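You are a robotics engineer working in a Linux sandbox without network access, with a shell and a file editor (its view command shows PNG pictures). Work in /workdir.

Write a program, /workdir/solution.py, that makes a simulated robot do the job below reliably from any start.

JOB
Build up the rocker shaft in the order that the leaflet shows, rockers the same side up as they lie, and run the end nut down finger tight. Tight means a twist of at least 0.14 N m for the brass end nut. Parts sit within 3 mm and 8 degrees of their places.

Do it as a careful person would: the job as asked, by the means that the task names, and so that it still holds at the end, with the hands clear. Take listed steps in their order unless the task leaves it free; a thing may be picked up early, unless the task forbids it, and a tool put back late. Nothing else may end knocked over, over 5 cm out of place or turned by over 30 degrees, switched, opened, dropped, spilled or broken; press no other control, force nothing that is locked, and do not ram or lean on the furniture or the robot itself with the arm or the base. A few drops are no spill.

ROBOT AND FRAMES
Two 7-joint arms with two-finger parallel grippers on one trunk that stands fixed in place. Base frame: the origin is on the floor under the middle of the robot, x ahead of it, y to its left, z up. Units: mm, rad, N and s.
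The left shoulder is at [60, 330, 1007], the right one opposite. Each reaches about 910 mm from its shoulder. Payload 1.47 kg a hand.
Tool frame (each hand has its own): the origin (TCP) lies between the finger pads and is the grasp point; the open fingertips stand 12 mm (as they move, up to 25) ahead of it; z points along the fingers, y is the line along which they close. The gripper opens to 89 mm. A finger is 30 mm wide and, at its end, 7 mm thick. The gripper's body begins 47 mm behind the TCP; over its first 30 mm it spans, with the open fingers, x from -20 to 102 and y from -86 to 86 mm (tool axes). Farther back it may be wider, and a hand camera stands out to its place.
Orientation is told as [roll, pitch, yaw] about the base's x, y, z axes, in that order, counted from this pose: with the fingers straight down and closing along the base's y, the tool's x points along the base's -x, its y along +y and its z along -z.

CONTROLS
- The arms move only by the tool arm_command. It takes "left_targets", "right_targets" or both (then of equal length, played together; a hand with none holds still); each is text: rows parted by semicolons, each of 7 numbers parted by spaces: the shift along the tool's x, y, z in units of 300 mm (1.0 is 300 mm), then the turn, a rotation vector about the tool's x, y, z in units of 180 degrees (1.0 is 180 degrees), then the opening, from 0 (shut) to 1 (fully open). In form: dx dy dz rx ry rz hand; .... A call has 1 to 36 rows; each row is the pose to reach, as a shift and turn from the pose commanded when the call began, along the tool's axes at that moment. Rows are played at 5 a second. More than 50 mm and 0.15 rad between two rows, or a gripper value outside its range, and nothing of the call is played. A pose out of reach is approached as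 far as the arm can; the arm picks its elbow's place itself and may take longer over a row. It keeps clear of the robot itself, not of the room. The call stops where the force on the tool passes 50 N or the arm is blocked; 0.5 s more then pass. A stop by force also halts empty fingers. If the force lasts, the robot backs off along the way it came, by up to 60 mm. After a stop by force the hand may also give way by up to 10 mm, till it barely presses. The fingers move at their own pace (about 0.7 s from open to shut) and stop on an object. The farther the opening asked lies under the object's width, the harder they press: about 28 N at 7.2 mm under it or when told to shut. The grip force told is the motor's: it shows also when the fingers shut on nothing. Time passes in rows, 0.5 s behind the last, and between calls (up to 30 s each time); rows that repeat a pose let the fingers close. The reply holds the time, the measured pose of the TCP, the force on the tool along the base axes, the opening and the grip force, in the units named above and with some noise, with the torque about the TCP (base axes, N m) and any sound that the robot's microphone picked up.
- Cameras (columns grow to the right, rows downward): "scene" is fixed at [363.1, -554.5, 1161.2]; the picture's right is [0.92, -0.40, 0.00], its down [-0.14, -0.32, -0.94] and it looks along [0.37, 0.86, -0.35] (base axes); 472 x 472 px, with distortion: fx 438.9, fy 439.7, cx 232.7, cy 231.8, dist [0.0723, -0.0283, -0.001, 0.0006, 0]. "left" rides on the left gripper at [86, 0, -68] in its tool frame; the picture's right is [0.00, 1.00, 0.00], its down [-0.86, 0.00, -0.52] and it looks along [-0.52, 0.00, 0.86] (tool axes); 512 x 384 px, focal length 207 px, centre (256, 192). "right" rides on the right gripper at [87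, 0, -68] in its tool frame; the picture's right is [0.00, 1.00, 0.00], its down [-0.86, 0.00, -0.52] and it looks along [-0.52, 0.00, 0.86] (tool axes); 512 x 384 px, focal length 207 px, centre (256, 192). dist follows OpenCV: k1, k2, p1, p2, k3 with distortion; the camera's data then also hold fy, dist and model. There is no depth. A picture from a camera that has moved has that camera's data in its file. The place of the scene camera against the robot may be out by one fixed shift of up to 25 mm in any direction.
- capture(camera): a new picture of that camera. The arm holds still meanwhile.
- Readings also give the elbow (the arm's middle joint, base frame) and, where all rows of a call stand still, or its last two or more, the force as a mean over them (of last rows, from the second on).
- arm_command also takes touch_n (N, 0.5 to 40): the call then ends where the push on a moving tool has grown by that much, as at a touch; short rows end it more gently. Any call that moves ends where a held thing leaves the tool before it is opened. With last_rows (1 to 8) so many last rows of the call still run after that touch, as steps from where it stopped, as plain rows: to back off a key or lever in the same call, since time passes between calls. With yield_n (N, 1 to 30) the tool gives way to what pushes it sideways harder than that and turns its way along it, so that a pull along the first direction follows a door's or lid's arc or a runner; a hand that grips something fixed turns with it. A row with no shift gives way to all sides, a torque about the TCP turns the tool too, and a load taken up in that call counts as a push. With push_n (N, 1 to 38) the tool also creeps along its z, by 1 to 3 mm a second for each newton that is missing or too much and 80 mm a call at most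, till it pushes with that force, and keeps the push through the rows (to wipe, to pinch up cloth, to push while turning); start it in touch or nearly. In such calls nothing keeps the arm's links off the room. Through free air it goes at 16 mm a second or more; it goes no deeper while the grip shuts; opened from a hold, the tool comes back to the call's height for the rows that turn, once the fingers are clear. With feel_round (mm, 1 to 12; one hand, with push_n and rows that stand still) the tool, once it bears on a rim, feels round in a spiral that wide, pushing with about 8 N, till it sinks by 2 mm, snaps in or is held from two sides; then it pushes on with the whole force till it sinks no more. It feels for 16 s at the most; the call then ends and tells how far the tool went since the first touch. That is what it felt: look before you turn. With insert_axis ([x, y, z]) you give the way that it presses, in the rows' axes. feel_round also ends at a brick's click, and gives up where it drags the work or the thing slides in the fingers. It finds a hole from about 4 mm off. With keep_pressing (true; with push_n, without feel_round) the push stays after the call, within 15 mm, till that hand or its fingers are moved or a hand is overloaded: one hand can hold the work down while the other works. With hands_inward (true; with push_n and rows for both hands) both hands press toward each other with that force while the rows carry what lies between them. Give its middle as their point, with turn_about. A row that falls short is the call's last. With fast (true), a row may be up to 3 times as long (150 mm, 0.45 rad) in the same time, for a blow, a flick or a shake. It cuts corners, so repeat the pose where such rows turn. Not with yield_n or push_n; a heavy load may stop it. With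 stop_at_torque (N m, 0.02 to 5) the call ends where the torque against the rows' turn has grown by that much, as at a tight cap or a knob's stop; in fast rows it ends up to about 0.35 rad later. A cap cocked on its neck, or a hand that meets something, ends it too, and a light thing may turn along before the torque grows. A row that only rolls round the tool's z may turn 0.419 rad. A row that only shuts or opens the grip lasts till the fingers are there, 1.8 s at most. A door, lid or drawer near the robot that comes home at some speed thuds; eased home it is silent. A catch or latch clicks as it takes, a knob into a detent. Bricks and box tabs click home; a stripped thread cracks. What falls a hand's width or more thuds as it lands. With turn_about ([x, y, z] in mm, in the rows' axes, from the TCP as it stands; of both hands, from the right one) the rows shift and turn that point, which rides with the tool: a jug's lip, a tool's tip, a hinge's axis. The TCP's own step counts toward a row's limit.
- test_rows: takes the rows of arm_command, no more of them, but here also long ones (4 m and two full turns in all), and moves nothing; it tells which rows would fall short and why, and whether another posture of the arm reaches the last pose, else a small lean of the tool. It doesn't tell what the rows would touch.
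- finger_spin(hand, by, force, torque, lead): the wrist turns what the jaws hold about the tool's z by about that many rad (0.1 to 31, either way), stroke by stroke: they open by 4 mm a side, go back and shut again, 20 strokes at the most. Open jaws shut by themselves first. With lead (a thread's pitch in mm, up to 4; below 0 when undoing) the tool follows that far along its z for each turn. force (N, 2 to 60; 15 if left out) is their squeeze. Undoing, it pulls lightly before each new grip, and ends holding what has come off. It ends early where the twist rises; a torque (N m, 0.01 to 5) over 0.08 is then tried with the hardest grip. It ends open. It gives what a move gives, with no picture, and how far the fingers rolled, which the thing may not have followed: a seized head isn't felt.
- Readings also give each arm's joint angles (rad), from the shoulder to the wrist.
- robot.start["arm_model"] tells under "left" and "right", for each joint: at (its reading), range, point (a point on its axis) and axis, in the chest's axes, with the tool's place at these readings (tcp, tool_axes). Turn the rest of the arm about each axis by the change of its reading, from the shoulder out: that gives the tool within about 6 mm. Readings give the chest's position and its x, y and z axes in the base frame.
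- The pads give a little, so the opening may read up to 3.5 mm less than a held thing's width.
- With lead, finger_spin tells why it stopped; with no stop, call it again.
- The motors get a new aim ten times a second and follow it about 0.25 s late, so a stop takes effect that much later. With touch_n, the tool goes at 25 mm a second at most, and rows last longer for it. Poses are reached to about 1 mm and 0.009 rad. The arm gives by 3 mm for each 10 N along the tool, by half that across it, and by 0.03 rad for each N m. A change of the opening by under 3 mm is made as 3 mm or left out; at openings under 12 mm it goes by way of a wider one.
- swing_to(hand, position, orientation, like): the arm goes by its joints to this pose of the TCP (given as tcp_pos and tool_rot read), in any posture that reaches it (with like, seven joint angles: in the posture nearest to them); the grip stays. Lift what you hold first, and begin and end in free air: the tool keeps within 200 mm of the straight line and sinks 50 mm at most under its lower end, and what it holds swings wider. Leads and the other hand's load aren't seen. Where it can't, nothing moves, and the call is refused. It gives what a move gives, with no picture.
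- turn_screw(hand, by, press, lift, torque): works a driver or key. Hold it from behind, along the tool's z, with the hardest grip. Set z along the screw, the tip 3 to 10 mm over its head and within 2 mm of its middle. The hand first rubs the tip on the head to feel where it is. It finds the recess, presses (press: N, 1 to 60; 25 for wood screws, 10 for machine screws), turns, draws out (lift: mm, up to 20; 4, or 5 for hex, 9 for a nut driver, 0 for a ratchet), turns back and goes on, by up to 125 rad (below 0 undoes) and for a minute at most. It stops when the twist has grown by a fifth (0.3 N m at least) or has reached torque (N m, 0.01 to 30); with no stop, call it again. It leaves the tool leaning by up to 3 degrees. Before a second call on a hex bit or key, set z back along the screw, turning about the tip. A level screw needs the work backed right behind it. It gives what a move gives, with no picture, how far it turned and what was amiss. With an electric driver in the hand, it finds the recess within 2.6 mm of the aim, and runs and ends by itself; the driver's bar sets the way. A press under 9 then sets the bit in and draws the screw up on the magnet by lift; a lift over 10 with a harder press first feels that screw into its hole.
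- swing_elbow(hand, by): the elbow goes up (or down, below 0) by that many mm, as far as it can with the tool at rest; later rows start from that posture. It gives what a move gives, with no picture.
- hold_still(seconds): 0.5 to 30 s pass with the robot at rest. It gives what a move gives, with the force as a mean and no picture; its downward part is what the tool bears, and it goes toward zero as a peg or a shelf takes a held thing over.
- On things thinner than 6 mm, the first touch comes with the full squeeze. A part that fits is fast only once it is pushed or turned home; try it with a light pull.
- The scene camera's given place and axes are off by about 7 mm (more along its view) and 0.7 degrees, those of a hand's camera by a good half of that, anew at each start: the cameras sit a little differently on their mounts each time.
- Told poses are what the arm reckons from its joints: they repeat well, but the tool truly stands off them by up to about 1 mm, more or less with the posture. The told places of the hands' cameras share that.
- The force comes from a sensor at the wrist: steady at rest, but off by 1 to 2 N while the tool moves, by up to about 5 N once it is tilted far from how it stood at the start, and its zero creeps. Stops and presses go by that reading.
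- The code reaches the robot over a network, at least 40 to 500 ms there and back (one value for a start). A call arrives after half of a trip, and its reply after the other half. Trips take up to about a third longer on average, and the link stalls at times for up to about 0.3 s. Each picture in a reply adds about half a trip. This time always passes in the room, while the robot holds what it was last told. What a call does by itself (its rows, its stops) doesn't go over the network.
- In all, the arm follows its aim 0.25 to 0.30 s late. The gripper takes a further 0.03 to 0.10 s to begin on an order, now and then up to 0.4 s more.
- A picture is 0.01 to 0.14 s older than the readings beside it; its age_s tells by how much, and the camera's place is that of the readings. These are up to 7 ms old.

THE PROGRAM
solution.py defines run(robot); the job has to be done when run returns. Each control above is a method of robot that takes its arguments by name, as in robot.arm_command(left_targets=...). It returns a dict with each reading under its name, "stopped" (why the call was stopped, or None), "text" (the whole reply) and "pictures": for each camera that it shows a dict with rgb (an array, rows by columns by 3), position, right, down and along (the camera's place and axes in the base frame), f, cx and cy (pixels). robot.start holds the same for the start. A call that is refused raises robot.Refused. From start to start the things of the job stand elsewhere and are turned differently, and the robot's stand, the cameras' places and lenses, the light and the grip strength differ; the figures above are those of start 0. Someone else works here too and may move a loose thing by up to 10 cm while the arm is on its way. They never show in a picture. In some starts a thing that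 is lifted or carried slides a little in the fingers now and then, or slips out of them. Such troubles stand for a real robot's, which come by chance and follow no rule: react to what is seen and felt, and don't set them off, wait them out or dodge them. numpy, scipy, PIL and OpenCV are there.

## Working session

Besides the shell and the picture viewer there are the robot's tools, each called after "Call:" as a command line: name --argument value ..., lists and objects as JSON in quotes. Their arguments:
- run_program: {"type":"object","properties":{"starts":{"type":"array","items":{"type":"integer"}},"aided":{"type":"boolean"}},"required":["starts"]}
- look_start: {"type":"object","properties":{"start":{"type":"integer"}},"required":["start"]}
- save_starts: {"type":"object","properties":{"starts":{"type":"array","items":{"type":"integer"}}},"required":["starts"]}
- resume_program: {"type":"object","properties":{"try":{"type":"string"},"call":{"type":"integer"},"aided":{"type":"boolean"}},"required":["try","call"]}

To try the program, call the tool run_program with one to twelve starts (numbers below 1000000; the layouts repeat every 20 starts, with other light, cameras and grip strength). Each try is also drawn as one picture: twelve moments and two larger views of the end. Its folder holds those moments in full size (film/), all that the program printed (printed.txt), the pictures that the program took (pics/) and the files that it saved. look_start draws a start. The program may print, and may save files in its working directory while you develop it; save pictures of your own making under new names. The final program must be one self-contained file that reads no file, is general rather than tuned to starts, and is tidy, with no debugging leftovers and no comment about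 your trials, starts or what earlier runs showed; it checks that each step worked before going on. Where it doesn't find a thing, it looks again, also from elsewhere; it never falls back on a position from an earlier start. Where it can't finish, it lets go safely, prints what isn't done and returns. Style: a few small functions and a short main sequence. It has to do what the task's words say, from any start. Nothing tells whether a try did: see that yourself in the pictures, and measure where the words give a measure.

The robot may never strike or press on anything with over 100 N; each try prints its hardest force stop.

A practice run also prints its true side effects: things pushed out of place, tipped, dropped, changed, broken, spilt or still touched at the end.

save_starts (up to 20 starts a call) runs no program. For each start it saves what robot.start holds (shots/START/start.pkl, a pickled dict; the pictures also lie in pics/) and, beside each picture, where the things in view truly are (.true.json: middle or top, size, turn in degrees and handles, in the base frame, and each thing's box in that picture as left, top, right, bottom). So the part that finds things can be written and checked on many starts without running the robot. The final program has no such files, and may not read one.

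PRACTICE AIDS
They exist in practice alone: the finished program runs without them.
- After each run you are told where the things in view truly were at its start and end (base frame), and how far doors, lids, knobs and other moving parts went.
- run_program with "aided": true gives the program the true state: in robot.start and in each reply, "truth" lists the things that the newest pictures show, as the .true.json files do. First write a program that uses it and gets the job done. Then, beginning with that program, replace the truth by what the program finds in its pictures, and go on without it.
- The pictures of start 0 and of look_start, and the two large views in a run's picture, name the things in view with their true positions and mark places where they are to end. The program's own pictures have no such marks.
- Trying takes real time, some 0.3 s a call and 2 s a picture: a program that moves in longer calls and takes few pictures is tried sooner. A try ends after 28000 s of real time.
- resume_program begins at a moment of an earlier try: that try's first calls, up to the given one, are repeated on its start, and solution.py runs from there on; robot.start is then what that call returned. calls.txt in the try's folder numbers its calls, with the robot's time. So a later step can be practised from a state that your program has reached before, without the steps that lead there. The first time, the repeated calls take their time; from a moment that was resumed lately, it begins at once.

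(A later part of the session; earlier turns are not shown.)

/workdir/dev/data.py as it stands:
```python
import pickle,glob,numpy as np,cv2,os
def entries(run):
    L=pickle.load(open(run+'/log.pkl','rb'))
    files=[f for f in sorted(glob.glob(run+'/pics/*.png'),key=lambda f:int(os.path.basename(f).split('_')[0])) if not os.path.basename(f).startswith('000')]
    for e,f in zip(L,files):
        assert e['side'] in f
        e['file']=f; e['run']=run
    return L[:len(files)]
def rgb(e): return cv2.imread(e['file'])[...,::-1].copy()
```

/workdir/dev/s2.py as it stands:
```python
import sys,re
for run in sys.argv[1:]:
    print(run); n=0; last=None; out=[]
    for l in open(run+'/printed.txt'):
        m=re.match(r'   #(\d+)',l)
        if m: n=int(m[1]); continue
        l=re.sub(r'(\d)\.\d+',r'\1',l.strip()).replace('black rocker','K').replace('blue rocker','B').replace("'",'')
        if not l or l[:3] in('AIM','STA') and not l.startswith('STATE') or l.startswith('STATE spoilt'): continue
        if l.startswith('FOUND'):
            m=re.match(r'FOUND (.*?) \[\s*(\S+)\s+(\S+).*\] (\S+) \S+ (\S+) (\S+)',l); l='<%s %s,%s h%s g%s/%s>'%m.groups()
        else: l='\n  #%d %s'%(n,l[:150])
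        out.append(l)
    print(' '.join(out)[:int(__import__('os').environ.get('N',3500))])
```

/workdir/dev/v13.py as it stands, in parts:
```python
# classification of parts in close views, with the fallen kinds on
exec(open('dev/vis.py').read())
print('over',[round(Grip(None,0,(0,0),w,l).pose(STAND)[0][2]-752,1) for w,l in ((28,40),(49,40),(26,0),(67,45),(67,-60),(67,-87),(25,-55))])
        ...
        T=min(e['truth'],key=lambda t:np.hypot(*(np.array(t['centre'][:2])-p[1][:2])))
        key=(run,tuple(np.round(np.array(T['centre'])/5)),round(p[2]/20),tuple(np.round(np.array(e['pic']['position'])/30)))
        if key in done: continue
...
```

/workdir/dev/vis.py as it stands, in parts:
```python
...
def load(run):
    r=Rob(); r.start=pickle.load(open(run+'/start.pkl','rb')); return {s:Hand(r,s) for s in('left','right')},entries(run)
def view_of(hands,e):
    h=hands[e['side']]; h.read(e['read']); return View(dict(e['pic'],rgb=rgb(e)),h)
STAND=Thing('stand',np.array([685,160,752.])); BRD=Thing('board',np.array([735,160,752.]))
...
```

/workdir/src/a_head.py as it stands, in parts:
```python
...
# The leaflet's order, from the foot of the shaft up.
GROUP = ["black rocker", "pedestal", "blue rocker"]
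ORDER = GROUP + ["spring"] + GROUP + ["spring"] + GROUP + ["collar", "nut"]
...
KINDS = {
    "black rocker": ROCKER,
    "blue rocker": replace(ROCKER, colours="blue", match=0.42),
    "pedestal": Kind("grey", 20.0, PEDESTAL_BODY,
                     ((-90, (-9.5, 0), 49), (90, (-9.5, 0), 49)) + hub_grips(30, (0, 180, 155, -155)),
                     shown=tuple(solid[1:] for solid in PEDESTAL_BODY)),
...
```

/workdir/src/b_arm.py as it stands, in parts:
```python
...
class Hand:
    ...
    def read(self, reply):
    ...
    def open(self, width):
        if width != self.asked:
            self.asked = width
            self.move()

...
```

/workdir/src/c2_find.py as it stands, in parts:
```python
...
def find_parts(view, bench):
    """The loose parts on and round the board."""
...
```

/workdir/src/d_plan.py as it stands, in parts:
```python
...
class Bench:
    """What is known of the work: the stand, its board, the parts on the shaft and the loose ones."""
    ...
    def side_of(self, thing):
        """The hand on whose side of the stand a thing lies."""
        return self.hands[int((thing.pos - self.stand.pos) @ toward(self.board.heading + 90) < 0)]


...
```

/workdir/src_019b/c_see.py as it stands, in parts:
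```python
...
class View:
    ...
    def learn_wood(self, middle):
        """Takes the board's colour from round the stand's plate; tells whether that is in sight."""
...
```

Call:
run_program --starts '[26,2,9]' --aided true

```text
start 26: the program ran to its end; ended at 731 s after 383 calls; force stops 0; side effects: none; picture: runs/022_start26/film.png
truly, at the start (base frame, mm): black exhaust rocker middle [692.0, 405.0, 760.0], turned -82.0 degrees; alloy pedestal middle [700.0, 304.0, 762.0], turned -86.0 degrees; blue inlet rocker middle [767.0, -110.0, 760.0], turned -85.0 degrees; yellow spacer spring middle [620.0, -20.0, 767.0], turned -90.0 degrees; black exhaust rocker middle [621.0, 410.0, 760.0], turned -96.0 degrees; alloy pedestal middle [780.0, 311.0, 762.0], turned -95.0 degrees; blue inlet rocker middle [691.0, -105.0, 760.0], turned -98.0 degrees; yellow spacer spring middle [690.0, -20.0, 767.0], turned -90.0 degrees; black exhaust rocker middle [766.0, 410.0, 760.0], turned -94.0 degrees; alloy pedestal middle [620.0, 305.0, 762.0], turned -90.0 degrees; blue inlet rocker middle [622.0, -110.0, 760.0], turned -86.0 degrees; bronze thrust collar middle [765.0, -10.0, 757.0], turned -90.0 degrees; brass end nut middle [645.0, 45.0, 758.0], turned -90.0 degrees; rocker shaft stand middle [685.0, 160.0, 884.0], turned -90.0 degrees; rocker job board middle [735.0, 160.0, 752.0], turned -90.0 degrees
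truly, at the end (base frame, mm): black exhaust rocker middle [692.0, 413.0, 760.0], turned -91.0 degrees; alloy pedestal middle [700.0, 304.0, 762.0], turned -86.0 degrees; blue inlet rocker middle [767.0, -110.0, 760.0], turned -85.0 degrees; yellow spacer spring middle [694.0, -105.0, 767.0], turned 38.0 degrees; black exhaust rocker middle [675.0, -39.0, 760.0], turned 135.0 degrees; alloy pedestal middle [780.0, 311.0, 762.0], turned -95.0 degrees; blue inlet rocker middle [724.0, 33.0, 760.0], turned -151.0 degrees; yellow spacer spring middle [696.0, -14.0, 767.0], turned -75.0 degrees; black exhaust rocker middle [766.0, 410.0, 760.0], turned -94.0 degrees; alloy pedestal middle [620.0, 305.0, 762.0], turned -90.0 degrees; blue inlet rocker middle [622.0, -54.0, 760.0], turned 149.0 degrees; bronze thrust collar middle [765.0, -10.0, 757.0], turned -90.0 degrees; brass end nut middle [645.0, 45.0, 758.0], turned -90.0 degrees; rocker shaft stand middle [685.0, 160.0, 884.0], turned -90.0 degrees

start 2: the program ran to its end; ended at 602 s after 311 calls; force stops 0; side effects: none; picture: runs/022_start2/film.png
truly, at the start (base frame, mm): black exhaust rocker middle [692.0, 406.0, 760.0], turned -82.0 degrees; alloy pedestal middle [700.0, 304.0, 762.0], turned -86.0 degrees; blue inlet rocker middle [767.0, -109.0, 760.0], turned -85.0 degrees; yellow spacer spring middle [620.0, -20.0, 767.0], turned -90.0 degrees; black exhaust rocker middle [621.0, 410.0, 760.0], turned -96.0 degrees; alloy pedestal middle [780.0, 311.0, 762.0], turned -95.0 degrees; blue inlet rocker middle [691.0, -105.0, 760.0], turned -98.0 degrees; yellow spacer spring middle [690.0, -20.0, 767.0], turned -90.0 degrees; black exhaust rocker middle [766.0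, 410.0, 760.0], turned -94.0 degrees; alloy pedestal middle [620.0, 305.0, 762.0], turned -90.0 degrees; blue inlet rocker middle [622.0, -109.0, 760.0], turned -86.0 degrees; bronze thrust collar middle [765.0, -10.0, 757.0], turned -90.0 degrees; brass end nut middle [645.0, 45.0, 758.0], turned -90.0 degrees; rocker shaft stand middle [685.0, 160.0, 884.0], turned -90.0 degrees
truly, at the end (base frame, mm): black exhaust rocker middle [692.0, 406.0, 760.0], turned -82.0 degrees; alloy pedestal middle [700.0, 304.0, 762.0], turned -86.0 degrees; blue inlet rocker middle [767.0, -109.0, 760.0], turned -85.0 degrees; yellow spacer spring middle [619.0, -11.0, 767.0], turned -40.0 degrees; black exhaust rocker middle [620.0, 390.0, 760.0], turned -91.0 degrees; alloy pedestal middle [780.0, 311.0, 762.0], turned -95.0 degrees; blue inlet rocker middle [691.0, -105.0, 760.0], turned -98.0 degrees; yellow spacer spring middle [690.0, -20.0, 767.0], turned -90.0 degrees; black exhaust rocker middle [766.0, 410.0, 760.0], turned -94.0 degrees; alloy pedestal middle [620.0, 305.0, 762.0], turned -90.0 degrees; blue inlet rocker middle [625.0, -108.0, 760.0], turned -5.0 degrees; bronze thrust collar middle [765.0, -10.0, 757.0], turned -90.0 degrees; brass end nut middle [645.0, 45.0, 758.0], turned -90.0 degrees; rocker shaft stand middle [685.0, 160.0, 884.0], turned -90.0 degrees

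start 9: the program ran to its end; ended at 775 s after 313 calls; force stops 0; side effects: none; picture: runs/022_start9/film.png
truly, at the start (base frame, mm): black exhaust rocker middle [692.0, 405.0, 760.0], turned -82.0 degrees; alloy pedestal middle [700.0, 304.0, 762.0], turned -86.0 degrees; blue inlet rocker middle [767.0, -110.0, 760.0], turned -85.0 degrees; yellow spacer spring middle [620.0, -20.0, 767.0], turned -90.0 degrees; black exhaust rocker middle [621.0, 410.0, 760.0], turned -96.0 degrees; alloy pedestal middle [780.0, 311.0, 762.0], turned -95.0 degrees; blue inlet rocker middle [691.0, -105.0, 760.0], turned -98.0 degrees; yellow spacer spring middle [690.0, -20.0, 767.0], turned -90.0 degrees; black exhaust rocker middle [766.0, 410.0, 760.0], turned -94.0 degrees; alloy pedestal middle [620.0, 305.0, 762.0], turned -90.0 degrees; blue inlet rocker middle [622.0, -110.0, 760.0], turned -86.0 degrees; bronze thrust collar middle [765.0, -10.0, 757.0], turned -90.0 degrees; brass end nut middle [645.0, 45.0, 758.0], turned -90.0 degrees
truly, at the end (base frame, mm): black exhaust rocker middle [694.0, 406.0, 760.0], turned -82.0 degrees; alloy pedestal middle [700.0, 304.0, 762.0], turned -86.0 degrees; blue inlet rocker middle [729.0, 35.0, 760.0], turned -152.0 degrees; yellow spacer spring middle [625.0, 4.0, 765.0], turned -160.0 degrees; black exhaust rocker middle [653.0, 391.0, 766.0], turned -171.0 degrees; alloy pedestal middle [780.0, 311.0, 762.0], turned -95.0 degrees; blue inlet rocker middle [698.0, -71.0, 764.0], turned 129.0 degrees; yellow spacer spring middle [691.0, -21.0, 767.0], turned -90.0 degrees; black exhaust rocker middle [768.0, 409.0, 760.0], turned -96.0 degrees; alloy pedestal middle [620.0, 305.0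, 762.0], turned -90.0 degrees; blue inlet rocker middle [631.0, -83.0, 760.0], turned -60.0 degrees; bronze thrust collar middle [765.0, -10.0, 757.0], turned -90.0 degrees; brass end nut middle [645.0, 45.0, 758.0], turned -90.0 degrees; rocker shaft stand middle [685.0, 160.0, 884.0], turned -90.0 degrees
```

```bash
cd /workdir; N=2600 python dev/s2.py runs/022_start2 runs/022_start26 runs/022_start9
```

```text
runs/022_start2
<K 619,413 h-5 g-68/40> 
  #41 STATE after tip 1 [(black ex, [626, 420, 760], -140, 180)] <K, upside down 630,421 h306 g0/40> 
  #58 STATE after tip 1 [(black ex, [625, 383, 766], -19, 90)] <K, pad down 620,385 h71 g0/40> 
  #74 STATE after tip 1 [] <K 619,388 h56 g-90/40> 
  #93 STATE RESULT K [] <B 619,-101 h5 g68/40> 
  #111 STATE after tip 1 [(blue inl, [619, -128, 764], -103, 168)] <B, upside down 623,-119 h347 g68/20> <B, upside down 622,-109 h49 g0/40> 
  #140 STATE after tip 1 [(blue inl, [608, -106, 766], -162, 90)] <B, pad down 612,-104 h287 g0/40> 
  #158 STATE after tip 1 [] <B 618,-102 h269 g68/40> 
  #181 STATE RESULT B [] <K 618,389 h57 g180/40> 
  #196 STATE after tip 1 [] <K 618,388 h56 g-90/40> 
  #213 STATE RESULT K [] <B 620,-104 h59 g0/40> 
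  #230 STATE after tip 1 [(blue inl, [611, -106, 764], -163, 90)] <B, pad up 614,-101 h107 g0/40> 
  #247 STATE after tip 1 [] <B 621,-109 h84 g-90/40> 
  #261 STATE RESULT B [] <spring 619,-15 h0 g60/40> 
  #277 STATE after tip 1 [(yellow s, [618, -4, 765], -160, 90)] <spring, on its side 616,-0 h110 g0/40> 
  #294 STATE after tip 1 [] <spring 6e+02,1e-01 h0 g60/40> 
  #310 STATE RESULT spring [] 
  #311 end t 602
runs/022_start26
<K 620,413 h-5 g-68/40> 
  #41 STATE after tip 1 [] <K 653,368 h285 g68/40> 
  #68 STATE RESULT K [] <B 619,-103 h5 g68/40> 
  #86 STATE after tip 1 [(blue inl, [628, -120, 760], -89, 180)] <B, upside down 628,-114 h-2e-16 g68/20> <B, upside down 625,-103 h50 g0/40> 
  #115 STATE after tip 1 [(blue inl, [613, -100, 766], -159, 90)] <B, pad down 617,-99 h293 g0/40> 
  #132 STATE after tip 1 [] <B 689,-98 h-6 g68/40> 
  #157 STATE RESULT B [] <K 622,394 h-0 g0/40> 
  #174 STATE after tip 1 [(black ex, [626, 386, 764], -22, 90)] <K, pad up 622,387 h247 g-90/20> <K, pad up 621,387 h248 g0/40> 
  #196 STATE after tip 1 [] <K 767,413 h-2 g0/40> <K 690,407 h8 g-68/40> 
  #222 STATE RESULT K [] <B 624,-56 h243 g180/40> 
  #232 spoil failed the B slipped in the fingers <B 726,36 h302 g90/20> <B 727,35 h302 g68/40> 
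  #252 STATE RESULT B [] <spring 619,-17 h0 g75/40> 
  #268 STATE after tip 1 [(yellow s, [624, 1, 765], -160, 90)] <spring, on its side 622,1 h111 g0/40> 
  #287 STATE after tip 1 [(yellow s, [670, -53, 765], -154, 90)] <spring, on its side 667,-52 h123 g-90/20> <spring, on its side 669,-51 h111 g-90/20> <spring, on its side 669,-52 h112 g-90/20> <spring, on its side 706,-75 h-59 g0/40> 
  #321 STATE after tip 1 [(yellow s, [666, 69, 765], -172, 90)] 
  #327 the spring, on its side is not where it was <spring, on its side 665,69 h97 g0/40> <spring, on its side 658,-104 h29 g0/40> 
  #355 STATE after tip 1 [(yellow s, [692, -100, 767], 53, 180)] <spring 690,-98 h0 g60/40> 
  #366 the spring did not come between the fingers <spring 629,-109 h0 g60/40> 
  #382 STATE RESULT spring [(yellow s, [694, -105, 767], 38, 180)] 
  #383 end t 730
runs/022_start9
<K 621,413 h-5 g-68/40> 
  #41 STATE after tip 1 [(black ex, [653, 391, 766], -171, 87)] <K 766,413 h-3 g-68/40> 
  #73 STATE RESULT K [(black ex, [653, 391, 766], -171, 88)] <B 622,-106 h6 g68/40> 
  #92 STATE after tip 1 [(black ex, [653, 391, 766], -171, 88), (blue inl, [633, -121, 760], -91, 180)] <B, upside down 636,-116 h-2 g68/20> <B, upside down 629,-100 h-63 g180/40> 
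  #122 STATE after tip 1 [(black ex, [653, 391, 766], -171, 88), (blue inl, [638, -81, 764], -49, 90)] <B, pad down 636,-77 h223 g90/20> <B, pad down 636,-77 h223 g-90/20> 
  #140 the B, pad up is not where it was <B, pad down 637,-77 h225 g-90/20> <B, pad up 637,-77 h404 g-90/20> <B, pad down 637,-77 h224 g90/20> <B, pad down 636,-77 h224 g-90/20> <B 767,-105 h7 g68/40> 
  #183 STATE RESULT B [(black ex, [653, 391, 766], -171, 88), (blue inl, [639, -79, 764], -45, 90)] 
  #187 could not spoil K <K 767,412 h-4 g-68/40> 
  #200 STATE RESULT K [(black ex, [653, 391, 766], -171, 88), (blue inl, [639, -79, 764], -45, 90)] <B 691,-101 h-6 g0/40> 
  #217 STATE after tip 1 [(black ex, [653, 391, 766], -171, 88), (blue inl, [698, -71, 764], 128, 90), (blue inl, [639, -79, 764], -45, 90)] <B, pad down 637,-76 h226 g90/20> <B, pad up 637,-76 h46 g-90/20> <B, pad down 637,-76 h-132 g90/20> <B, pad down 637,-76 h-133 g-90/20> <B, pad up 630,-83 h31 g0/40> 
  #252 STATE after tip 1 [(black ex, [653, 391, 766], -171, 88), (blue inl, [698, -71, 764], 128, 90)] <B, pad up 702,-74 h39 g90/0> <B 618,-81 h112 g-90/40> 
  #280 STATE RESULT B [(black ex, [653, 391, 766], -171, 88), (blue inl, [698, -71, 764], 129, 90)] <spring 622,-19 h0 g60/40> 
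  #297 STATE after tip 1 [(yellow s, [625, 4, 765], -160, 90), (black ex, [653, 391, 766], -171, 88), (blue inl, [698, -71, 764], 129, 90)] <spring 693,-18 h0 g60/40> 
  #312 STATE RESULT spring [(yellow s, [625, 4, 765], -160, 90), (black ex, [653, 391, 766], -171, 88), (blue inl, [698, -71, 764], 129, 90)] 
  #313 end t 774
```

```bash
cd /workdir; cat > dev/v14.py <<'EOF'
# survey detection of fallen parts, and the best phantom of the same sort
exec(open('dev/vis.py').read())
for n in KINDS:
    if ',' in n: KINDS[n]=replace(KINDS[n],match=0.05)
SORT={'bla':'black rocker','blu':'blue rocker','yel':'spring'}
for run in sorted(sum((glob.glob(a) for a in sys.argv[1:]),[])):
    hands,L=load(run); done=set()
    for e in L[:2]: view_of(hands,e).learn_wood(STAND.pos)
    for e in L:
        if not e['who'].endswith('survey'): continue
        for t in e['truth']:
            s=SORT.get(t['name'][:3]); c=np.array(t['centre'])
            if not s or t['tilt']<5 or (t['tilt']>175 and s=='spring') or (c[1]>160)!=(e['side']=='left') or c[2]>800: continue
            key=(tuple((c/8).round()),tuple((np.array(e['pic']['position'])/30).round()))
            if key in done: continue
            done.add(key)
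            b=Bench(list(hands.values()),STAND,BRD); b.fitted=e['fitted']; b.mishaps={s}
            P=[p for p in find_parts(view_of(hands,e),b) if p.sort==s and b.side_of(p).side==e['side']]
            hit=[p for p in P if np.hypot(*(p.pos-c)[:2])<18]
            ph=[p for p in P if all(np.hypot(*(p.pos-u['centre'])[:2])>24 for u in e['truth'] if SORT.get(u['name'][:3])==s)]
            f=lambda Q: '%s %.2f'%((lambda p:(p.name.split(', ')[-1],p.score))(max(Q,key=lambda p:p.score))) if Q else '-'
            print(run[5:],e['n'],s,t['tilt'],c[:2].astype(int),'hit',f(hit),'| phantom',f(ph),max(ph,key=lambda p:p.score).pos[:2].astype(int) if ph else '',flush=True)
EOF
timeout 560 python dev/v14.py 'runs/022_start9' 'runs/022_start26' 'runs/020_start26' 'runs/017_start[0246]' | cut -c1-130
```

```text
017_start0 41 black rocker 42 [630 323] hit black rocker 0.42 | phantom pad up 0.17 [742 430]
017_start0 60 black rocker 42 [630 323] hit black rocker 0.52 | phantom pad down 0.16 [510 368]
017_start2 42 black rocker 90 [708 266] hit pad up 0.39 | phantom pad down 0.26 [693 240]
017_start2 62 black rocker 90 [708 266] hit pad down 0.45 | phantom pad up 0.28 [711 289]
017_start4 109 blue rocker 34 [663  25] hit upside down 0.64 | phantom pad up 0.26 [676  61]
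017_start4 128 blue rocker 34 [663  25] hit blue rocker 0.71 | phantom pad up 0.29 [768 -78]
017_start4 244 blue rocker 33 [663  25] hit blue rocker 0.68 | phantom upside down 0.26 [803 -66]
017_start6 155 black rocker 167 [612 254] hit upside down 0.47 | phantom upside down 0.25 [748 238]
020_start26 42 blue rocker 180 [ 628 -100] hit upside down 0.69 | phantom pad up 0.27 [764 -80]
020_start26 61 black rocker 90 [643 399] hit pad up 0.49 | phantom pad up 0.23 [617 315]
020_start26 79 spring 90 [639 -19] hit on its side 0.21 | phantom on its side 0.46 [645  40]
020_start26 157 black rocker 90 [643 399] hit pad up 0.46 | phantom pad up 0.18 [743 428]
020_start26 160 spring 90 [639 -19] hit on its side 0.32 | phantom on its side 0.48 [643  38]
020_start26 160 blue rocker 180 [ 628 -100] hit upside down 0.80 | phantom pad up 0.26 [640 -73]
020_start26 163 black rocker 90 [643 399] hit pad down 0.52 | phantom upside down 0.27 [641 374]
020_start26 166 spring 90 [639 -19] hit on its side 0.35 | phantom on its side 0.40 [640  31]
020_start26 166 blue rocker 180 [ 628 -100] hit blue rocker 0.60 | phantom pad up 0.27 [768 -78]
022_start26 90 blue rocker 180 [ 628 -120] hit upside down 0.77 | phantom pad up 0.27 [764 -80]
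022_start26 118 blue rocker 90 [ 613 -100] hit pad down 0.63 | phantom pad up 0.25 [764 -80]
022_start26 178 black rocker 90 [626 386] hit pad down 0.50 | phantom upside down 0.27 [601 382]
022_start26 272 spring 90 [624   1] hit on its side 0.34 | phantom on its side 0.46 [643  40]
022_start26 290 spring 90 [670 -53] hit on its side 0.36 | phantom on its side 0.49 [645  40]
022_start26 324 spring 90 [666  69] hit on its side 0.56 | phantom on its side 0.44 [643  39]
022_start26 330 spring 90 [666  69] hit on its side 0.55 | phantom on its side 0.46 [642  39]
022_start9 45 black rocker 87 [653 391] hit pad down 0.45 | phantom pad up 0.31 [677 388]
022_start9 96 blue rocker 180 [ 633 -121] hit upside down 0.81 | phantom upside down 0.24 [775 -77]
022_start9 125 blue rocker 90 [638 -81] hit pad up 0.69 | phantom pad up 0.21 [768 -78]
022_start9 143 blue rocker 90 [639 -81] hit pad up 0.65 | phantom upside down 0.25 [618 -63]
022_start9 221 blue rocker 90 [698 -71] hit pad up 0.62 | phantom - 
022_start9 301 spring 90 [625   4] hit on its side 0.54 | phantom on its side 0.52 [646  38]
```

```bash
cd /workdir; ls; wc -l src/*.py; cat dev/build.sh; cat src/a_head.py
```

```text
dev
pics
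runs
shots
solution.py
src
src_013
src_017
src_019b
start0
v
  187 src/a_head.py
  173 src/b_arm.py
  128 src/c2_find.py
  131 src/c_see.py
  267 src/d_plan.py
  409 src/e_steps.py
 1295 total
#!/bin/bash
cd /workdir; cat src/a_head.py src/b_arm.py src/c_see.py src/c2_find.py src/d_plan.py src/e_steps.py "$@" > solution.py; python -c "import ast;ast.parse(open('/workdir/solution.py').read())"
"""Builds up the rocker shaft and runs its end nut down finger tight.

Each part is found with a hand camera, taken by its hub with the hand leaning so far that
the shaft passes behind the gripper, threaded on by feel and carried down to its seat.
Lengths are in mm, headings in degrees about the base's z axis.
"""
from collections import Counter
from contextlib import suppress
from dataclasses import dataclass, replace
from functools import cached_property, lru_cache
from itertools import islice, product

import cv2
import numpy as np
from scipy.ndimage import gaussian_filter
from scipy.spatial.transform import Rotation

# The leaflet's order, from the foot of the shaft up.
GROUP = ["black rocker", "pedestal", "blue rocker"]
ORDER = GROUP + ["spring"] + GROUP + ["spring"] + GROUP + ["collar", "nut"]

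PLATE_TOP, FIRST_SEAT, SHOULDER, SHAFT_TOP = 12.0, 26.0, 254.0, 264.0  # over the board
BOARD_THICKNESS = 12.0
THREAD_PITCH, NUT_TORQUE = 1.5, 0.2
LEAN = 40.0  # of the hand, from the vertical, while it carries a part down the shaft
NEAR = 90.0  # to the shaft, within which a loose part comes to lie under the stack
HOVER, HEADROOM = 90.0, 10.0  # of the hand over a loose part, of a held part over the shaft
UP = np.array([0.0, 0.0, 1.0])
FINGERS_DOWN = np.diag([-1.0, 1.0, -1.0])


class Trouble(Exception):
    """A step did not work out."""


def spin(heading):
    return Rotation.from_euler("z", heading, degrees=True).as_matrix()


def toward(heading):
    return spin(heading)[:, 0]


def wrap(angle, period=360.0):
    return (angle + period / 2) % period - period / 2


def tool_axes(heading, lean):
    """The fingers point down and, by `lean`, toward `heading`; the camera trails."""
    return Rotation.from_euler("yz", [-lean, heading], degrees=True).as_matrix() @ FINGERS_DOWN


# ---------------------------------------------------------------- the things

def prism(outline, low, high):
    return np.array([[(x, y, z) for x, y in outline] for z in (low, high)], float)


def block(x0, x1, y0, y1, low, high):
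    return prism([(x0, y0), (x1, y0), (x1, y1), (x0, y1)], low, high)


def disc(radius, low, high, x=0.0, y=0.0, corners=24):
    angles = np.arange(corners) * 2 * np.pi / corners
    return prism(np.c_[x + radius * np.cos(angles), y + radius * np.sin(angles)], low, high)


def footprint(points):
    return cv2.convexHull(points.reshape(-1, 3)[:, :2].round().astype(np.int32))


@dataclass(frozen=True)
class Kind:
    """A kind of thing, about its bore, lying as it is to sit when the stand's label faces -x."""
    colours: str
    height: float
    solids: tuple  # convex prisms
    grips: tuple = ()  # heading of the hand, point (x, y) between the fingers, width
    period: float = 360.0  # the turn after which it looks the same; 0 for round things
    shown: tuple = ()  # the prisms that have its colour, where not all do
    match: float = 0.42  # the least score at which it counts as seen
    tips: tuple = ()  # for a fallen part, the headings toward which it is to be tipped


def hub_grips(width, headings):
    return tuple((heading, (0.0, 0.0), width) for heading in headings)


def fallen(kind, angles, grips, tips):
    """A kind as it lies after a fall that has turned it about z, y and x."""
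    turn = Rotation.from_euler("zyx", angles, degrees=True).as_matrix().T
    solids, shown = ([(solid - kind.height / 2 * UP) @ turn for solid in group]
                     for group in (kind.solids, kind.shown))
    lift = -solids[0][..., 2].min() * UP
    return replace(kind, solids=tuple(solid + lift for solid in solids), grips=grips, tips=tips,
                   shown=tuple(solid + lift for solid in shown), period=kind.period or 180,
                   match=min(kind.match, 0.25))


ROCKER_BODY = (
    disc(14, 0, 16),
    prism([(8.5, -11), (-7.5, -12), (2, -35), (7, -35)], 3, 13),
    prism([(7.5, 11), (6.7, 18), (-3.7, 18), (-7, 11)], 3, 13),
    block(-4.2, 7.2, 18, 27.5, 4, 12))
ROCKER = Kind(
    "black", 16.0, (*ROCKER_BODY, block(-12, 14.5, 20.5, 25.5, 6, 10), disc(4.3, 3, 13, -1.5, -33.5)),
    hub_grips(28, (-68, 68, -90, 90, -112, 112)) + ((0, (0, -5), 67), (180, (0, -5), 67)),
    shown=ROCKER_BODY, match=0.2)
PEDESTAL_BODY = (
    disc(15, 0, 20),
    prism([(-9, 11.5), (-27, 14.5), (-27, -14.5), (-9, -11.5)], 0, 20),
    block(-34, -27, -27, 27, 0, 20))
PLATE = prism([(x * a, y * b) for x, y in ((1, 1), (-1, 1), (-1, -1), (1, -1))
               for a, b in ((70, 65), (65, 70))[::x * y]], 0, PLATE_TOP - 1)
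BOARD = block(-150, 150, -326, 326, -4, 0)
RAILS = block(-140, 140, 312, 326, 0, 12), block(-140, 140, -326, -312, 0, 12)
KINDS = {
    "black rocker": ROCKER,
    "blue rocker": replace(ROCKER, colours="blue", match=0.42),
    "pedestal": Kind("grey", 20.0, PEDESTAL_BODY,
                     ((-90, (-9.5, 0), 49), (90, (-9.5, 0), 49)) + hub_grips(30, (0, 180, 155, -155)),
                     shown=tuple(solid[1:] for solid in PEDESTAL_BODY)),
    "spring": Kind("brass", 30.0, (disc(12.5, 0, 30),), hub_grips(25, range(-180, 180, 15)), 0,
                   shown=(disc(12.2, 2, 27.5),)),
    "collar": Kind("bronze", 10.0, (disc(15.5, 0, 10),), hub_grips(31, range(-180, 180, 15)), 0),
    "nut": Kind("brass", 12.0, (disc(15, 0, 12, corners=6),), hub_grips(26, range(-180, 180, 60)), 60),
    "foot": Kind("grey", 1.0, (disc(19.8, 0, 1),), period=0, match=0.3),
    "stand": Kind("red grey", PLATE_TOP, (PLATE, disc(20, 0, FIRST_SEAT), disc(9, 0, SHAFT_TOP)),
                  period=90, shown=(PLATE,), match=0.22),
    "board": Kind("wood", 0.0, (BOARD, *RAILS), period=180, shown=(BOARD,), match=0.1),
}
KINDS["spring, on its side"] = fallen(
    KINDS["spring"], (0, 90, 0), hub_grips(25, (0, 180)) + hub_grips(30, (-90, 90)), (0, 180))
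for colour, (lie, how) in product(("black", "blue"), {
        "upside down": ((0, 180, 0), ROCKER.grips, (0, 180)),
        "pad down": ((0, -90, 14), ((0, (0, -5), 67), *hub_grips(16, (-90, 90))), (0,)),
        "pad up": ((180, -90, -11), ((0, (0, 5), 67), *hub_grips(16, (-90, 90))), (0,))}.items()):
    KINDS[f"{colour} rocker, {lie}"] = fallen(KINDS[f"{colour} rocker"], *how)

# Colours against the board's: the logs of red over green, of blue over green and of green,
# each with its spread.
COLOURS = {
    "wood": ((0.0, 0.0, -0.1), (0.04, 0.07, 0.45)),
    "bench": ((0.02, 0.13, -0.55), (0.04, 0.05, 0.35)),
    "grey": ((-0.14, 0.30, 0.0), (0.05, 0.08, 0.35)),
    "black": ((-0.08, 0.2, -2.0), (0.14, 0.25, 0.8)),
    "blue": ((-0.38, 0.64, -0.5), (0.12, 0.16, 0.45)),
    "brass": ((0.05, -0.42, -0.45), (0.07, 0.2, 0.6)),
    "bronze": ((0.36, -0.14, -0.65), (0.11, 0.13, 0.5)),
    "red": ((0.5, 0.27, -1.15), (0.18, 0.1, 0.5)),
}


@dataclass(frozen=True, eq=False)
class Thing:
    name: str
    pos: np.ndarray  # the middle of the bore at the thing's underside
    heading: float = 0.0
    score: float = 1.0  # how well it matched the picture

    @property
    def kind(self):
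        return KINDS[self.name]

    @property
    def sort(self):
        """Its name, whichever way up it lies."""
        return self.name.split(",")[0]

    @property
    def fallen(self):
        return self.name != self.sort

    def at(self, *local):
        return self.pos + spin(self.heading) @ local

    def solids(self, shown=False):
        turn = spin(self.heading).T
        return [self.pos + solid @ turn for solid in shown and self.kind.shown or self.kind.solids]

    def in_line_with(self, other):
        return replace(self, pos=np.r_[other.pos[:2], self.pos[2]])

    def distance(self, other):
        return np.linalg.norm((self.pos - other.pos)[:2])
```

```bash
cd /workdir; cat src/b_arm.py
```

```text
# ---------------------------------------------------------------- the arms

class Chain:
    """An arm's kinematics, from the model that the robot gives."""
    REST_PULL = np.array([0.0, 0.0, 1.0, 0.0, 0.5, 0.0, 0.15])  # elbow up, wrist mid-range

    def __init__(self, start, side):
        model, chest = start["arm_model"][side], np.array(start["chest position"])
        self.at = np.array(model["at"])
        self.low, self.high = np.array(model["range"]).T
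        self.points = np.array(model["point"]) + chest
        self.axes = np.array(model["axis"])
        self.tcp = np.array(model["tcp"]) + chest
        self.tool = Rotation.from_matrix(np.transpose(model["tool_axes"])).as_matrix()

    def forward(self, joints):
        """The TCP, the tool's axes, and each joint's point and axis."""
        turns = Rotation.from_rotvec(self.axes * (joints - self.at)[:, None]).as_matrix()
        turn, shift, points, axes = np.eye(3), np.zeros(3), [], []
        for point, axis, own in zip(self.points, self.axes, turns):
            points.append(turn @ point + shift)
            axes.append(turn @ axis)
            shift, turn = shift + turn @ (point - own @ point), turn @ own
        return turn @ self.tcp + shift, turn @ self.tool, np.array(points), np.array(axes)

    def solve(self, pos, tool, joints):
        """Joint angles for a pose, continued from `joints`; None where it is out of reach."""
        for step in range(60):
            at, now, points, axes = self.forward(joints)
            error = np.r_[(pos - at) / 300, Rotation.from_matrix(tool @ now.T).as_rotvec()]
            if step > 25 and np.linalg.norm(error) < 0.002:
                return joints
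            jacobian = np.r_[np.cross(axes, at - points).T / 300, axes.T]
            inverse = jacobian.T @ np.linalg.inv(jacobian @ jacobian.T + 3e-4 * np.eye(6))
            change = inverse @ error
            if step < 22:
                change -= 0.4 * (np.eye(7) - inverse @ jacobian) @ (self.REST_PULL * joints)
            change *= 0.35 / max(0.35, np.abs(change).max())
            joints = np.clip(joints + change, self.low + 0.12, self.high - 0.12)
        return None

    def postures(self, pos, tool):
        """The ways to hold a pose, the wrist rolled one way or the other, the easier first."""
        bearing = np.arctan2(*(pos - self.points[0])[1::-1]) * self.axes[0, 2]
        seeds = [np.array([bearing, 0.6, 0, 1.7, 0.5 * way, 0.7, 1.8 * way]) for way in (1, -1)]
        found = [self.solve(pos, tool, seed) for seed in seeds]
        found = [joints for joints in found if joints is not None and abs(joints[2]) < 1.0]
        return sorted(found, key=lambda joints: self.REST_PULL @ joints ** 2)


class Hand:
    """One arm with its gripper and camera."""
    FULL_OPENING = 89.0

    def __init__(self, robot, side):
        self.robot, self.side = robot, side
        self.outward = 1 if side == "left" else -1
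        self.chain = Chain(robot.start, side)
        self.home = self.chain.points[0] + [360, -30 * self.outward, 30]
        self.rest = self.posture(self.home, -40 * self.outward, 30)
        self.read(robot.start)
        self.asked = self.FULL_OPENING
        picture = robot.start["pictures"][side]
        self.mount = self.axes.T @ (picture["position"] - self.pos)  # the camera's place
        self.mount = calibrate(picture, self)
        self.wood = None  # the board's colour, as this camera sees it
        self.grip = None  # how it holds a part, while it does
        self.load = None  # that part, as it lay

    def posture(self, pos, heading, lean):
        return next(iter(self.chain.postures(pos, tool_axes(heading, lean))), None)

    def read(self, reply):
        side = self.side
        self.pos = np.array(reply[f"{side}_tcp_pos"])
        self.axes = Rotation.from_euler("xyz", reply[f"{side}_tool_rot"]).as_matrix() @ FINGERS_DOWN
        self.joints = np.array(reply[f"{side}_joint angles"])
        self.force = np.array(reply[f"{side}_wrist_force"])
        self.width = reply[f"{side}_width"]
        self.stopped = reply["stopped"]
        self.commanded = self.pos, self.axes
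        return reply

    def move(self, pos=None, axes=None, step=30.0, **options):
        """Goes straight to a pose; tells whether it got there."""
        start, frame = self.commanded
        pos, axes = start if pos is None else pos, frame if axes is None else axes
        shift, turn = frame.T @ (pos - start), Rotation.from_matrix(frame.T @ axes).as_rotvec()
        count = int(min(36, max(np.linalg.norm(shift) / step, np.linalg.norm(turn) / 0.12) + 1))
        opening = min(1.0, self.asked / self.FULL_OPENING)
        rows = [[*shift * share / 300, *turn * share / np.pi, opening]
                for share in np.arange(1, count + 1) / count]
        text = "; ".join(" ".join(f"{value:.5f}" for value in row) for row in rows)
        self.read(self.robot.arm_command(**{f"{self.side}_targets": text}, **options))
        return self.arrived(pos, axes)

    def arrived(self, pos, axes):
        miss = np.linalg.norm(self.pos - pos)
        if not self.stopped and miss < 2:
            self.commanded = pos, axes
        return not self.stopped and miss < 6

    def open(self, width):
        if width != self.asked:
            self.asked = width
            self.move()

    def swing(self, joints, halvings=2):
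        """Goes by the joints to a posture, in stages if need be; tells whether it got there."""
        pos, axes = self.chain.forward(joints)[:2]
        angles = Rotation.from_matrix(axes @ FINGERS_DOWN).as_euler("xyz")
        try:
            self.read(self.robot.swing_to(hand=self.side, position=pos.tolist(),
                                          orientation=angles.tolist(), like=joints.tolist()))
        except self.robot.Refused:
            stages = (self.joints + joints) / 2, joints
            return halvings > 0 and all(self.swing(stage, halvings - 1) for stage in stages)
        return self.arrived(pos, axes)

    def feel_down(self, radius):
        """Feels round, pressing straight down, till the held part sinks."""
        self.move(push_n=4, feel_round=radius, insert_axis=(-self.axes[2]).tolist())

    def screw(self, by):
        """Turns the held nut stroke by stroke; tells how far, and whether it has come up tight."""
        reply = self.read(self.robot.finger_spin(hand=self.side, by=by, force=20, torque=NUT_TORQUE,
                                                 lead=THREAD_PITCH))
        self.asked = self.width
        return reply["fingers rolled"], "rose to the torque asked" in (self.stopped or "")

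    def holds(self):
        """Whether the fingers are shut on something thicker than the shaft."""
        return self.grip is not None and self.width > 20

    def holds_true(self):
        """Whether the fingers hold the part: for the shaft, by just the width that was meant."""
        if self.grip and self.grip.carries:
            return abs(self.width - self.grip.width + 0.5) < 2.5
        return self.grip is not None and self.width > 4

    def check_hold(self):
        if not self.holds_true():
            raise Trouble(f"the {self.load.name} slipped in the fingers")

    def look(self):
        return View(self.robot.capture(camera=self.side)["pictures"][self.side], self)


def fingertip(width):
    """How far the fingertips stand ahead of the TCP at an opening."""
    return np.interp(width, [29, 45, 54, 67, 89], [25.2, 23.8, 22.2, 19.9, 11.7])


def hand_boxes(width):
    """Boxes round the gripper and its camera in the tool frame, the fingers' first."""
    half, tip = width / 2, fingertip(width)
    boxes = np.array([
        [(-15, 15), (half, half + 7), (tip - 42, tip)],  # finger
        [(-7, 7), (half + 7, half + 12), (tip - 50, tip - 9)],  # its rib
        [(-8, 8), (half, 56 + width / 3), (-65, -30)],  # knuckle
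        [(-20, 20), (0, 48), (-80, -47)], [(-38, 38), (0, 50), (-150, -80)],  # body
        [(-54, -38), (0, 15), (-120, -80)], [(-45, 45), (0, 45), (-290, -150)],
        [(76, 95), (0, 14), (-90, -63)], [(95, 108), (0, 14), (-95, -78)],  # camera
    ])
    return [box * [[1], [side], [1]] for box in boxes for side in (1, -1)]


@lru_cache
def hand_points(width):
    """Points all through the gripper and its camera, in the tool frame."""
    ticks = [[np.linspace(a, b, 3 if abs(b - a) < 10 else 7) for a, b in box]
             for box in hand_boxes(width)]
    return np.array([point for box in ticks for point in product(*box)])
```

```bash
cd /workdir; cat src/c_see.py
```

```text
# ---------------------------------------------------------------- seeing

class View:
    """A picture of a hand's camera, with the camera's place set right."""

    def __init__(self, picture, hand):
        self.hand = hand
        self.eye = hand.pos + hand.axes @ hand.mount
        self.axes = np.c_[picture["right"], picture["down"], picture["along"]]
        self.focal, self.centre = picture["f"], np.array([picture["cx"], picture["cy"]]) - 0.5
        self.rgb = gaussian_filter(picture["rgb"].astype(np.float32), (0.6, 0.6, 0))
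        self.logs = np.log(self.rgb + 6)
        self.free = np.ones(self.rgb.shape[:2], np.float32)
        self.hide(hand.pos + np.array(list(product(*box))) @ hand.axes.T
                  for box in hand_boxes(hand.width)[:8])

    def project(self, points):
        local = (points - self.eye) @ self.axes
        return self.centre + self.focal * local[..., :2] / np.maximum(local[..., 2:], 1)

    def hide(self, solids):
        for solid in solids:
            hull = cv2.convexHull(self.project(solid.reshape(-1, 3)).round().astype(np.int32))
            cv2.fillConvexPoly(self.free, hull, 0)
            cv2.polylines(self.free, [hull], True, 0, 3)

    def learn_wood(self, middle):
        """Takes the board's colour from round the stand's plate; tells whether that is in sight."""
        pixels = self.project(middle + np.vstack([disc(r, 0, 0, corners=60)[0] for r in (100, 115, 130)]))
        logs = sample(self.logs, pixels)[sample(self.free, pixels) > 0.9]
        if len(logs) > 40:
            self.hand.wood = np.median(logs, 0)
            self.__dict__.pop("colours", None)
        return len(logs) > 40

    @cached_property
    def colours(self):
        """For the colours of each kind of thing, how surely each pixel has one of them."""
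        tint = self.logs - self.hand.wood
        tint[..., ::2] -= tint[..., 1:2]
        odds = {colour: (1 + (((tint[..., [0, 2, 1]] - mean) / spread) ** 2).sum(2) / 4) ** -3
                for colour, (mean, spread) in COLOURS.items()}
        total = sum(odds.values()) + 0.002
        return {kind.colours: np.float32(sum(odds[colour] for colour in kind.colours.split()) / total)
                for kind in KINDS.values()}


def sample(image, pixels):
    flat = pixels.reshape(-1, pixels.shape[-2], 2).astype(np.float32)
    values = cv2.remap(image, flat, None, cv2.INTER_LINEAR)
    return values.reshape(pixels.shape[:-1] + image.shape[2:])


def outline(view, solids):
    """Points on the unhidden outline of some prisms, and the outward ways in the picture."""
    points, ways, hulls = [], [], []
    for solid in solids:
        corners = solid.reshape(-1, 3)
        hull = corners[cv2.convexHull(view.project(corners).astype(np.float32), returnPoints=False)[:, 0]]
        pixels = view.project(hull)
        sides = np.roll(pixels, -1, 0) - pixels
        lengths = np.linalg.norm(sides, axis=1) + 1e-9
        outward = sides[:, ::-1] * [1, -1] / lengths[:, None]
        along = np.interp(np.arange(0, lengths.sum() - 0.1, max(1.0, lengths.sum() / 150)),
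                          np.r_[0, lengths.cumsum()], np.arange(len(hull) + 1))
        side, share = along.astype(int), along[:, None] % 1
        points.append(hull[side] * (1 - share) + np.roll(hull, -1, 0)[side] * share)
        ways.append(outward[side])
        hulls.append((outward, (pixels * outward).sum(1)))
    points, ways = np.vstack(points), np.vstack(ways)
    pixels = view.project(points)
    keep = sample(view.free, pixels) > 0.9
    for outward, offsets in hulls:
        keep &= ((pixels + 0.7 * ways) @ outward.T > offsets).any(1)
    return points[keep], ways[keep]


def colour_step(view, thing, pixels, ways):
    """How much more of the thing's colour there is inside the outline than outside."""
    image = view.colours[thing.kind.colours]
    return sum(sample(image, pixels - gap * ways) - sample(image, pixels + gap * ways)
               for gap in (1.0, 2.5)) / 2


def edge_step(view, thing, pixels, ways):
    """How sharply the picture changes across the outline."""
    change = sample(view.rgb, pixels - 0.7 * ways) - sample(view.rgb, pixels + 0.7 * ways)
    return np.sqrt(np.linalg.norm(change, axis=-1) + 2)


def settle(views, thing, measure, steps, rounds):
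    """Shifts and turns a thing by ever smaller steps to where its outline fits the views best."""
    steps = np.array(steps, float) * [1, 1, 1, thing.kind.period > 0]
    grid = np.array(list(product(*[(0, -1, 1, -2, 2) if step else (0,) for step in steps])))
    for moves in (grid * steps / 2 ** halvings for halvings in range(rounds)):
        turns = Rotation.from_euler("z", moves[:, 3:], degrees=True).as_matrix().transpose(0, 2, 1)
        scores = np.zeros(len(moves))
        for view in views:
            points, ways = outline(view, thing.solids(shown=True))
            if len(points) > 12:
                moved = (points - thing.pos) @ turns + thing.pos + moves[:, None, :3]
                scores += measure(view, thing, view.project(moved), ways).mean(1) / len(views)
        best = moves[scores.argmax()]
        thing = Thing(thing.name, thing.pos + best[:3], thing.heading + best[3], scores.max())
    return thing


def calibrate(picture, hand):
    """The camera's true place on the hand, from the edges of the open fingers."""
    half = hand.width / 2
    edges = [((-14.53, half, -18), (-14.53, half, 7), (-1, -1, 0)),  # two ends and the way out
             ((-11, half, 11.75), (11, half, 11.75), (0, -1, 1)),
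             ((16.43, half + 6.35, -3), (16.43, half + 6.35, 8), (1, 1, 0))]
    view, points, ways = View(picture, hand), [], []
    for edge in np.array([np.multiply(edge, (1, side, 1)) for edge in edges for side in (1, -1)]):
        line = hand.pos + np.linspace(edge[0], edge[1], 12) @ hand.axes.T
        ends = view.project(np.array([line[0], line[-1], line[0] + hand.axes @ edge[2]]))
        way = (ends[1] - ends[0])[::-1] * [1, -1]
        points.append(line)
        ways += [way * np.sign(way @ (ends[2] - ends[0])) / np.linalg.norm(way)] * len(line)
    points, ways, grey = np.vstack(points), np.array(ways), view.rgb.mean(2)
    dark = np.median(sample(grey, view.project(points) - 7 * ways))
    shift = np.zeros(3)
    for reach, step, gap, ceiling in ((10, 1, 1.5, dark + 35), (4, 0.3, 0.8, 255), (4, 0.08, 0.8, 255)):
        shifts = shift + step * np.array(list(product(range(-reach, reach + 1), repeat=3)))
        pixels, image = view.project(points - (shifts @ hand.axes.T)[:, None]), np.minimum(grey, ceiling)
        rise = sample(image, pixels + gap * ways) - sample(image, pixels - gap * ways)
        shift = shifts[np.sqrt(np.maximum(rise, 0) + 4).sum(1).argmax()]
    return hand.mount + shift
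```

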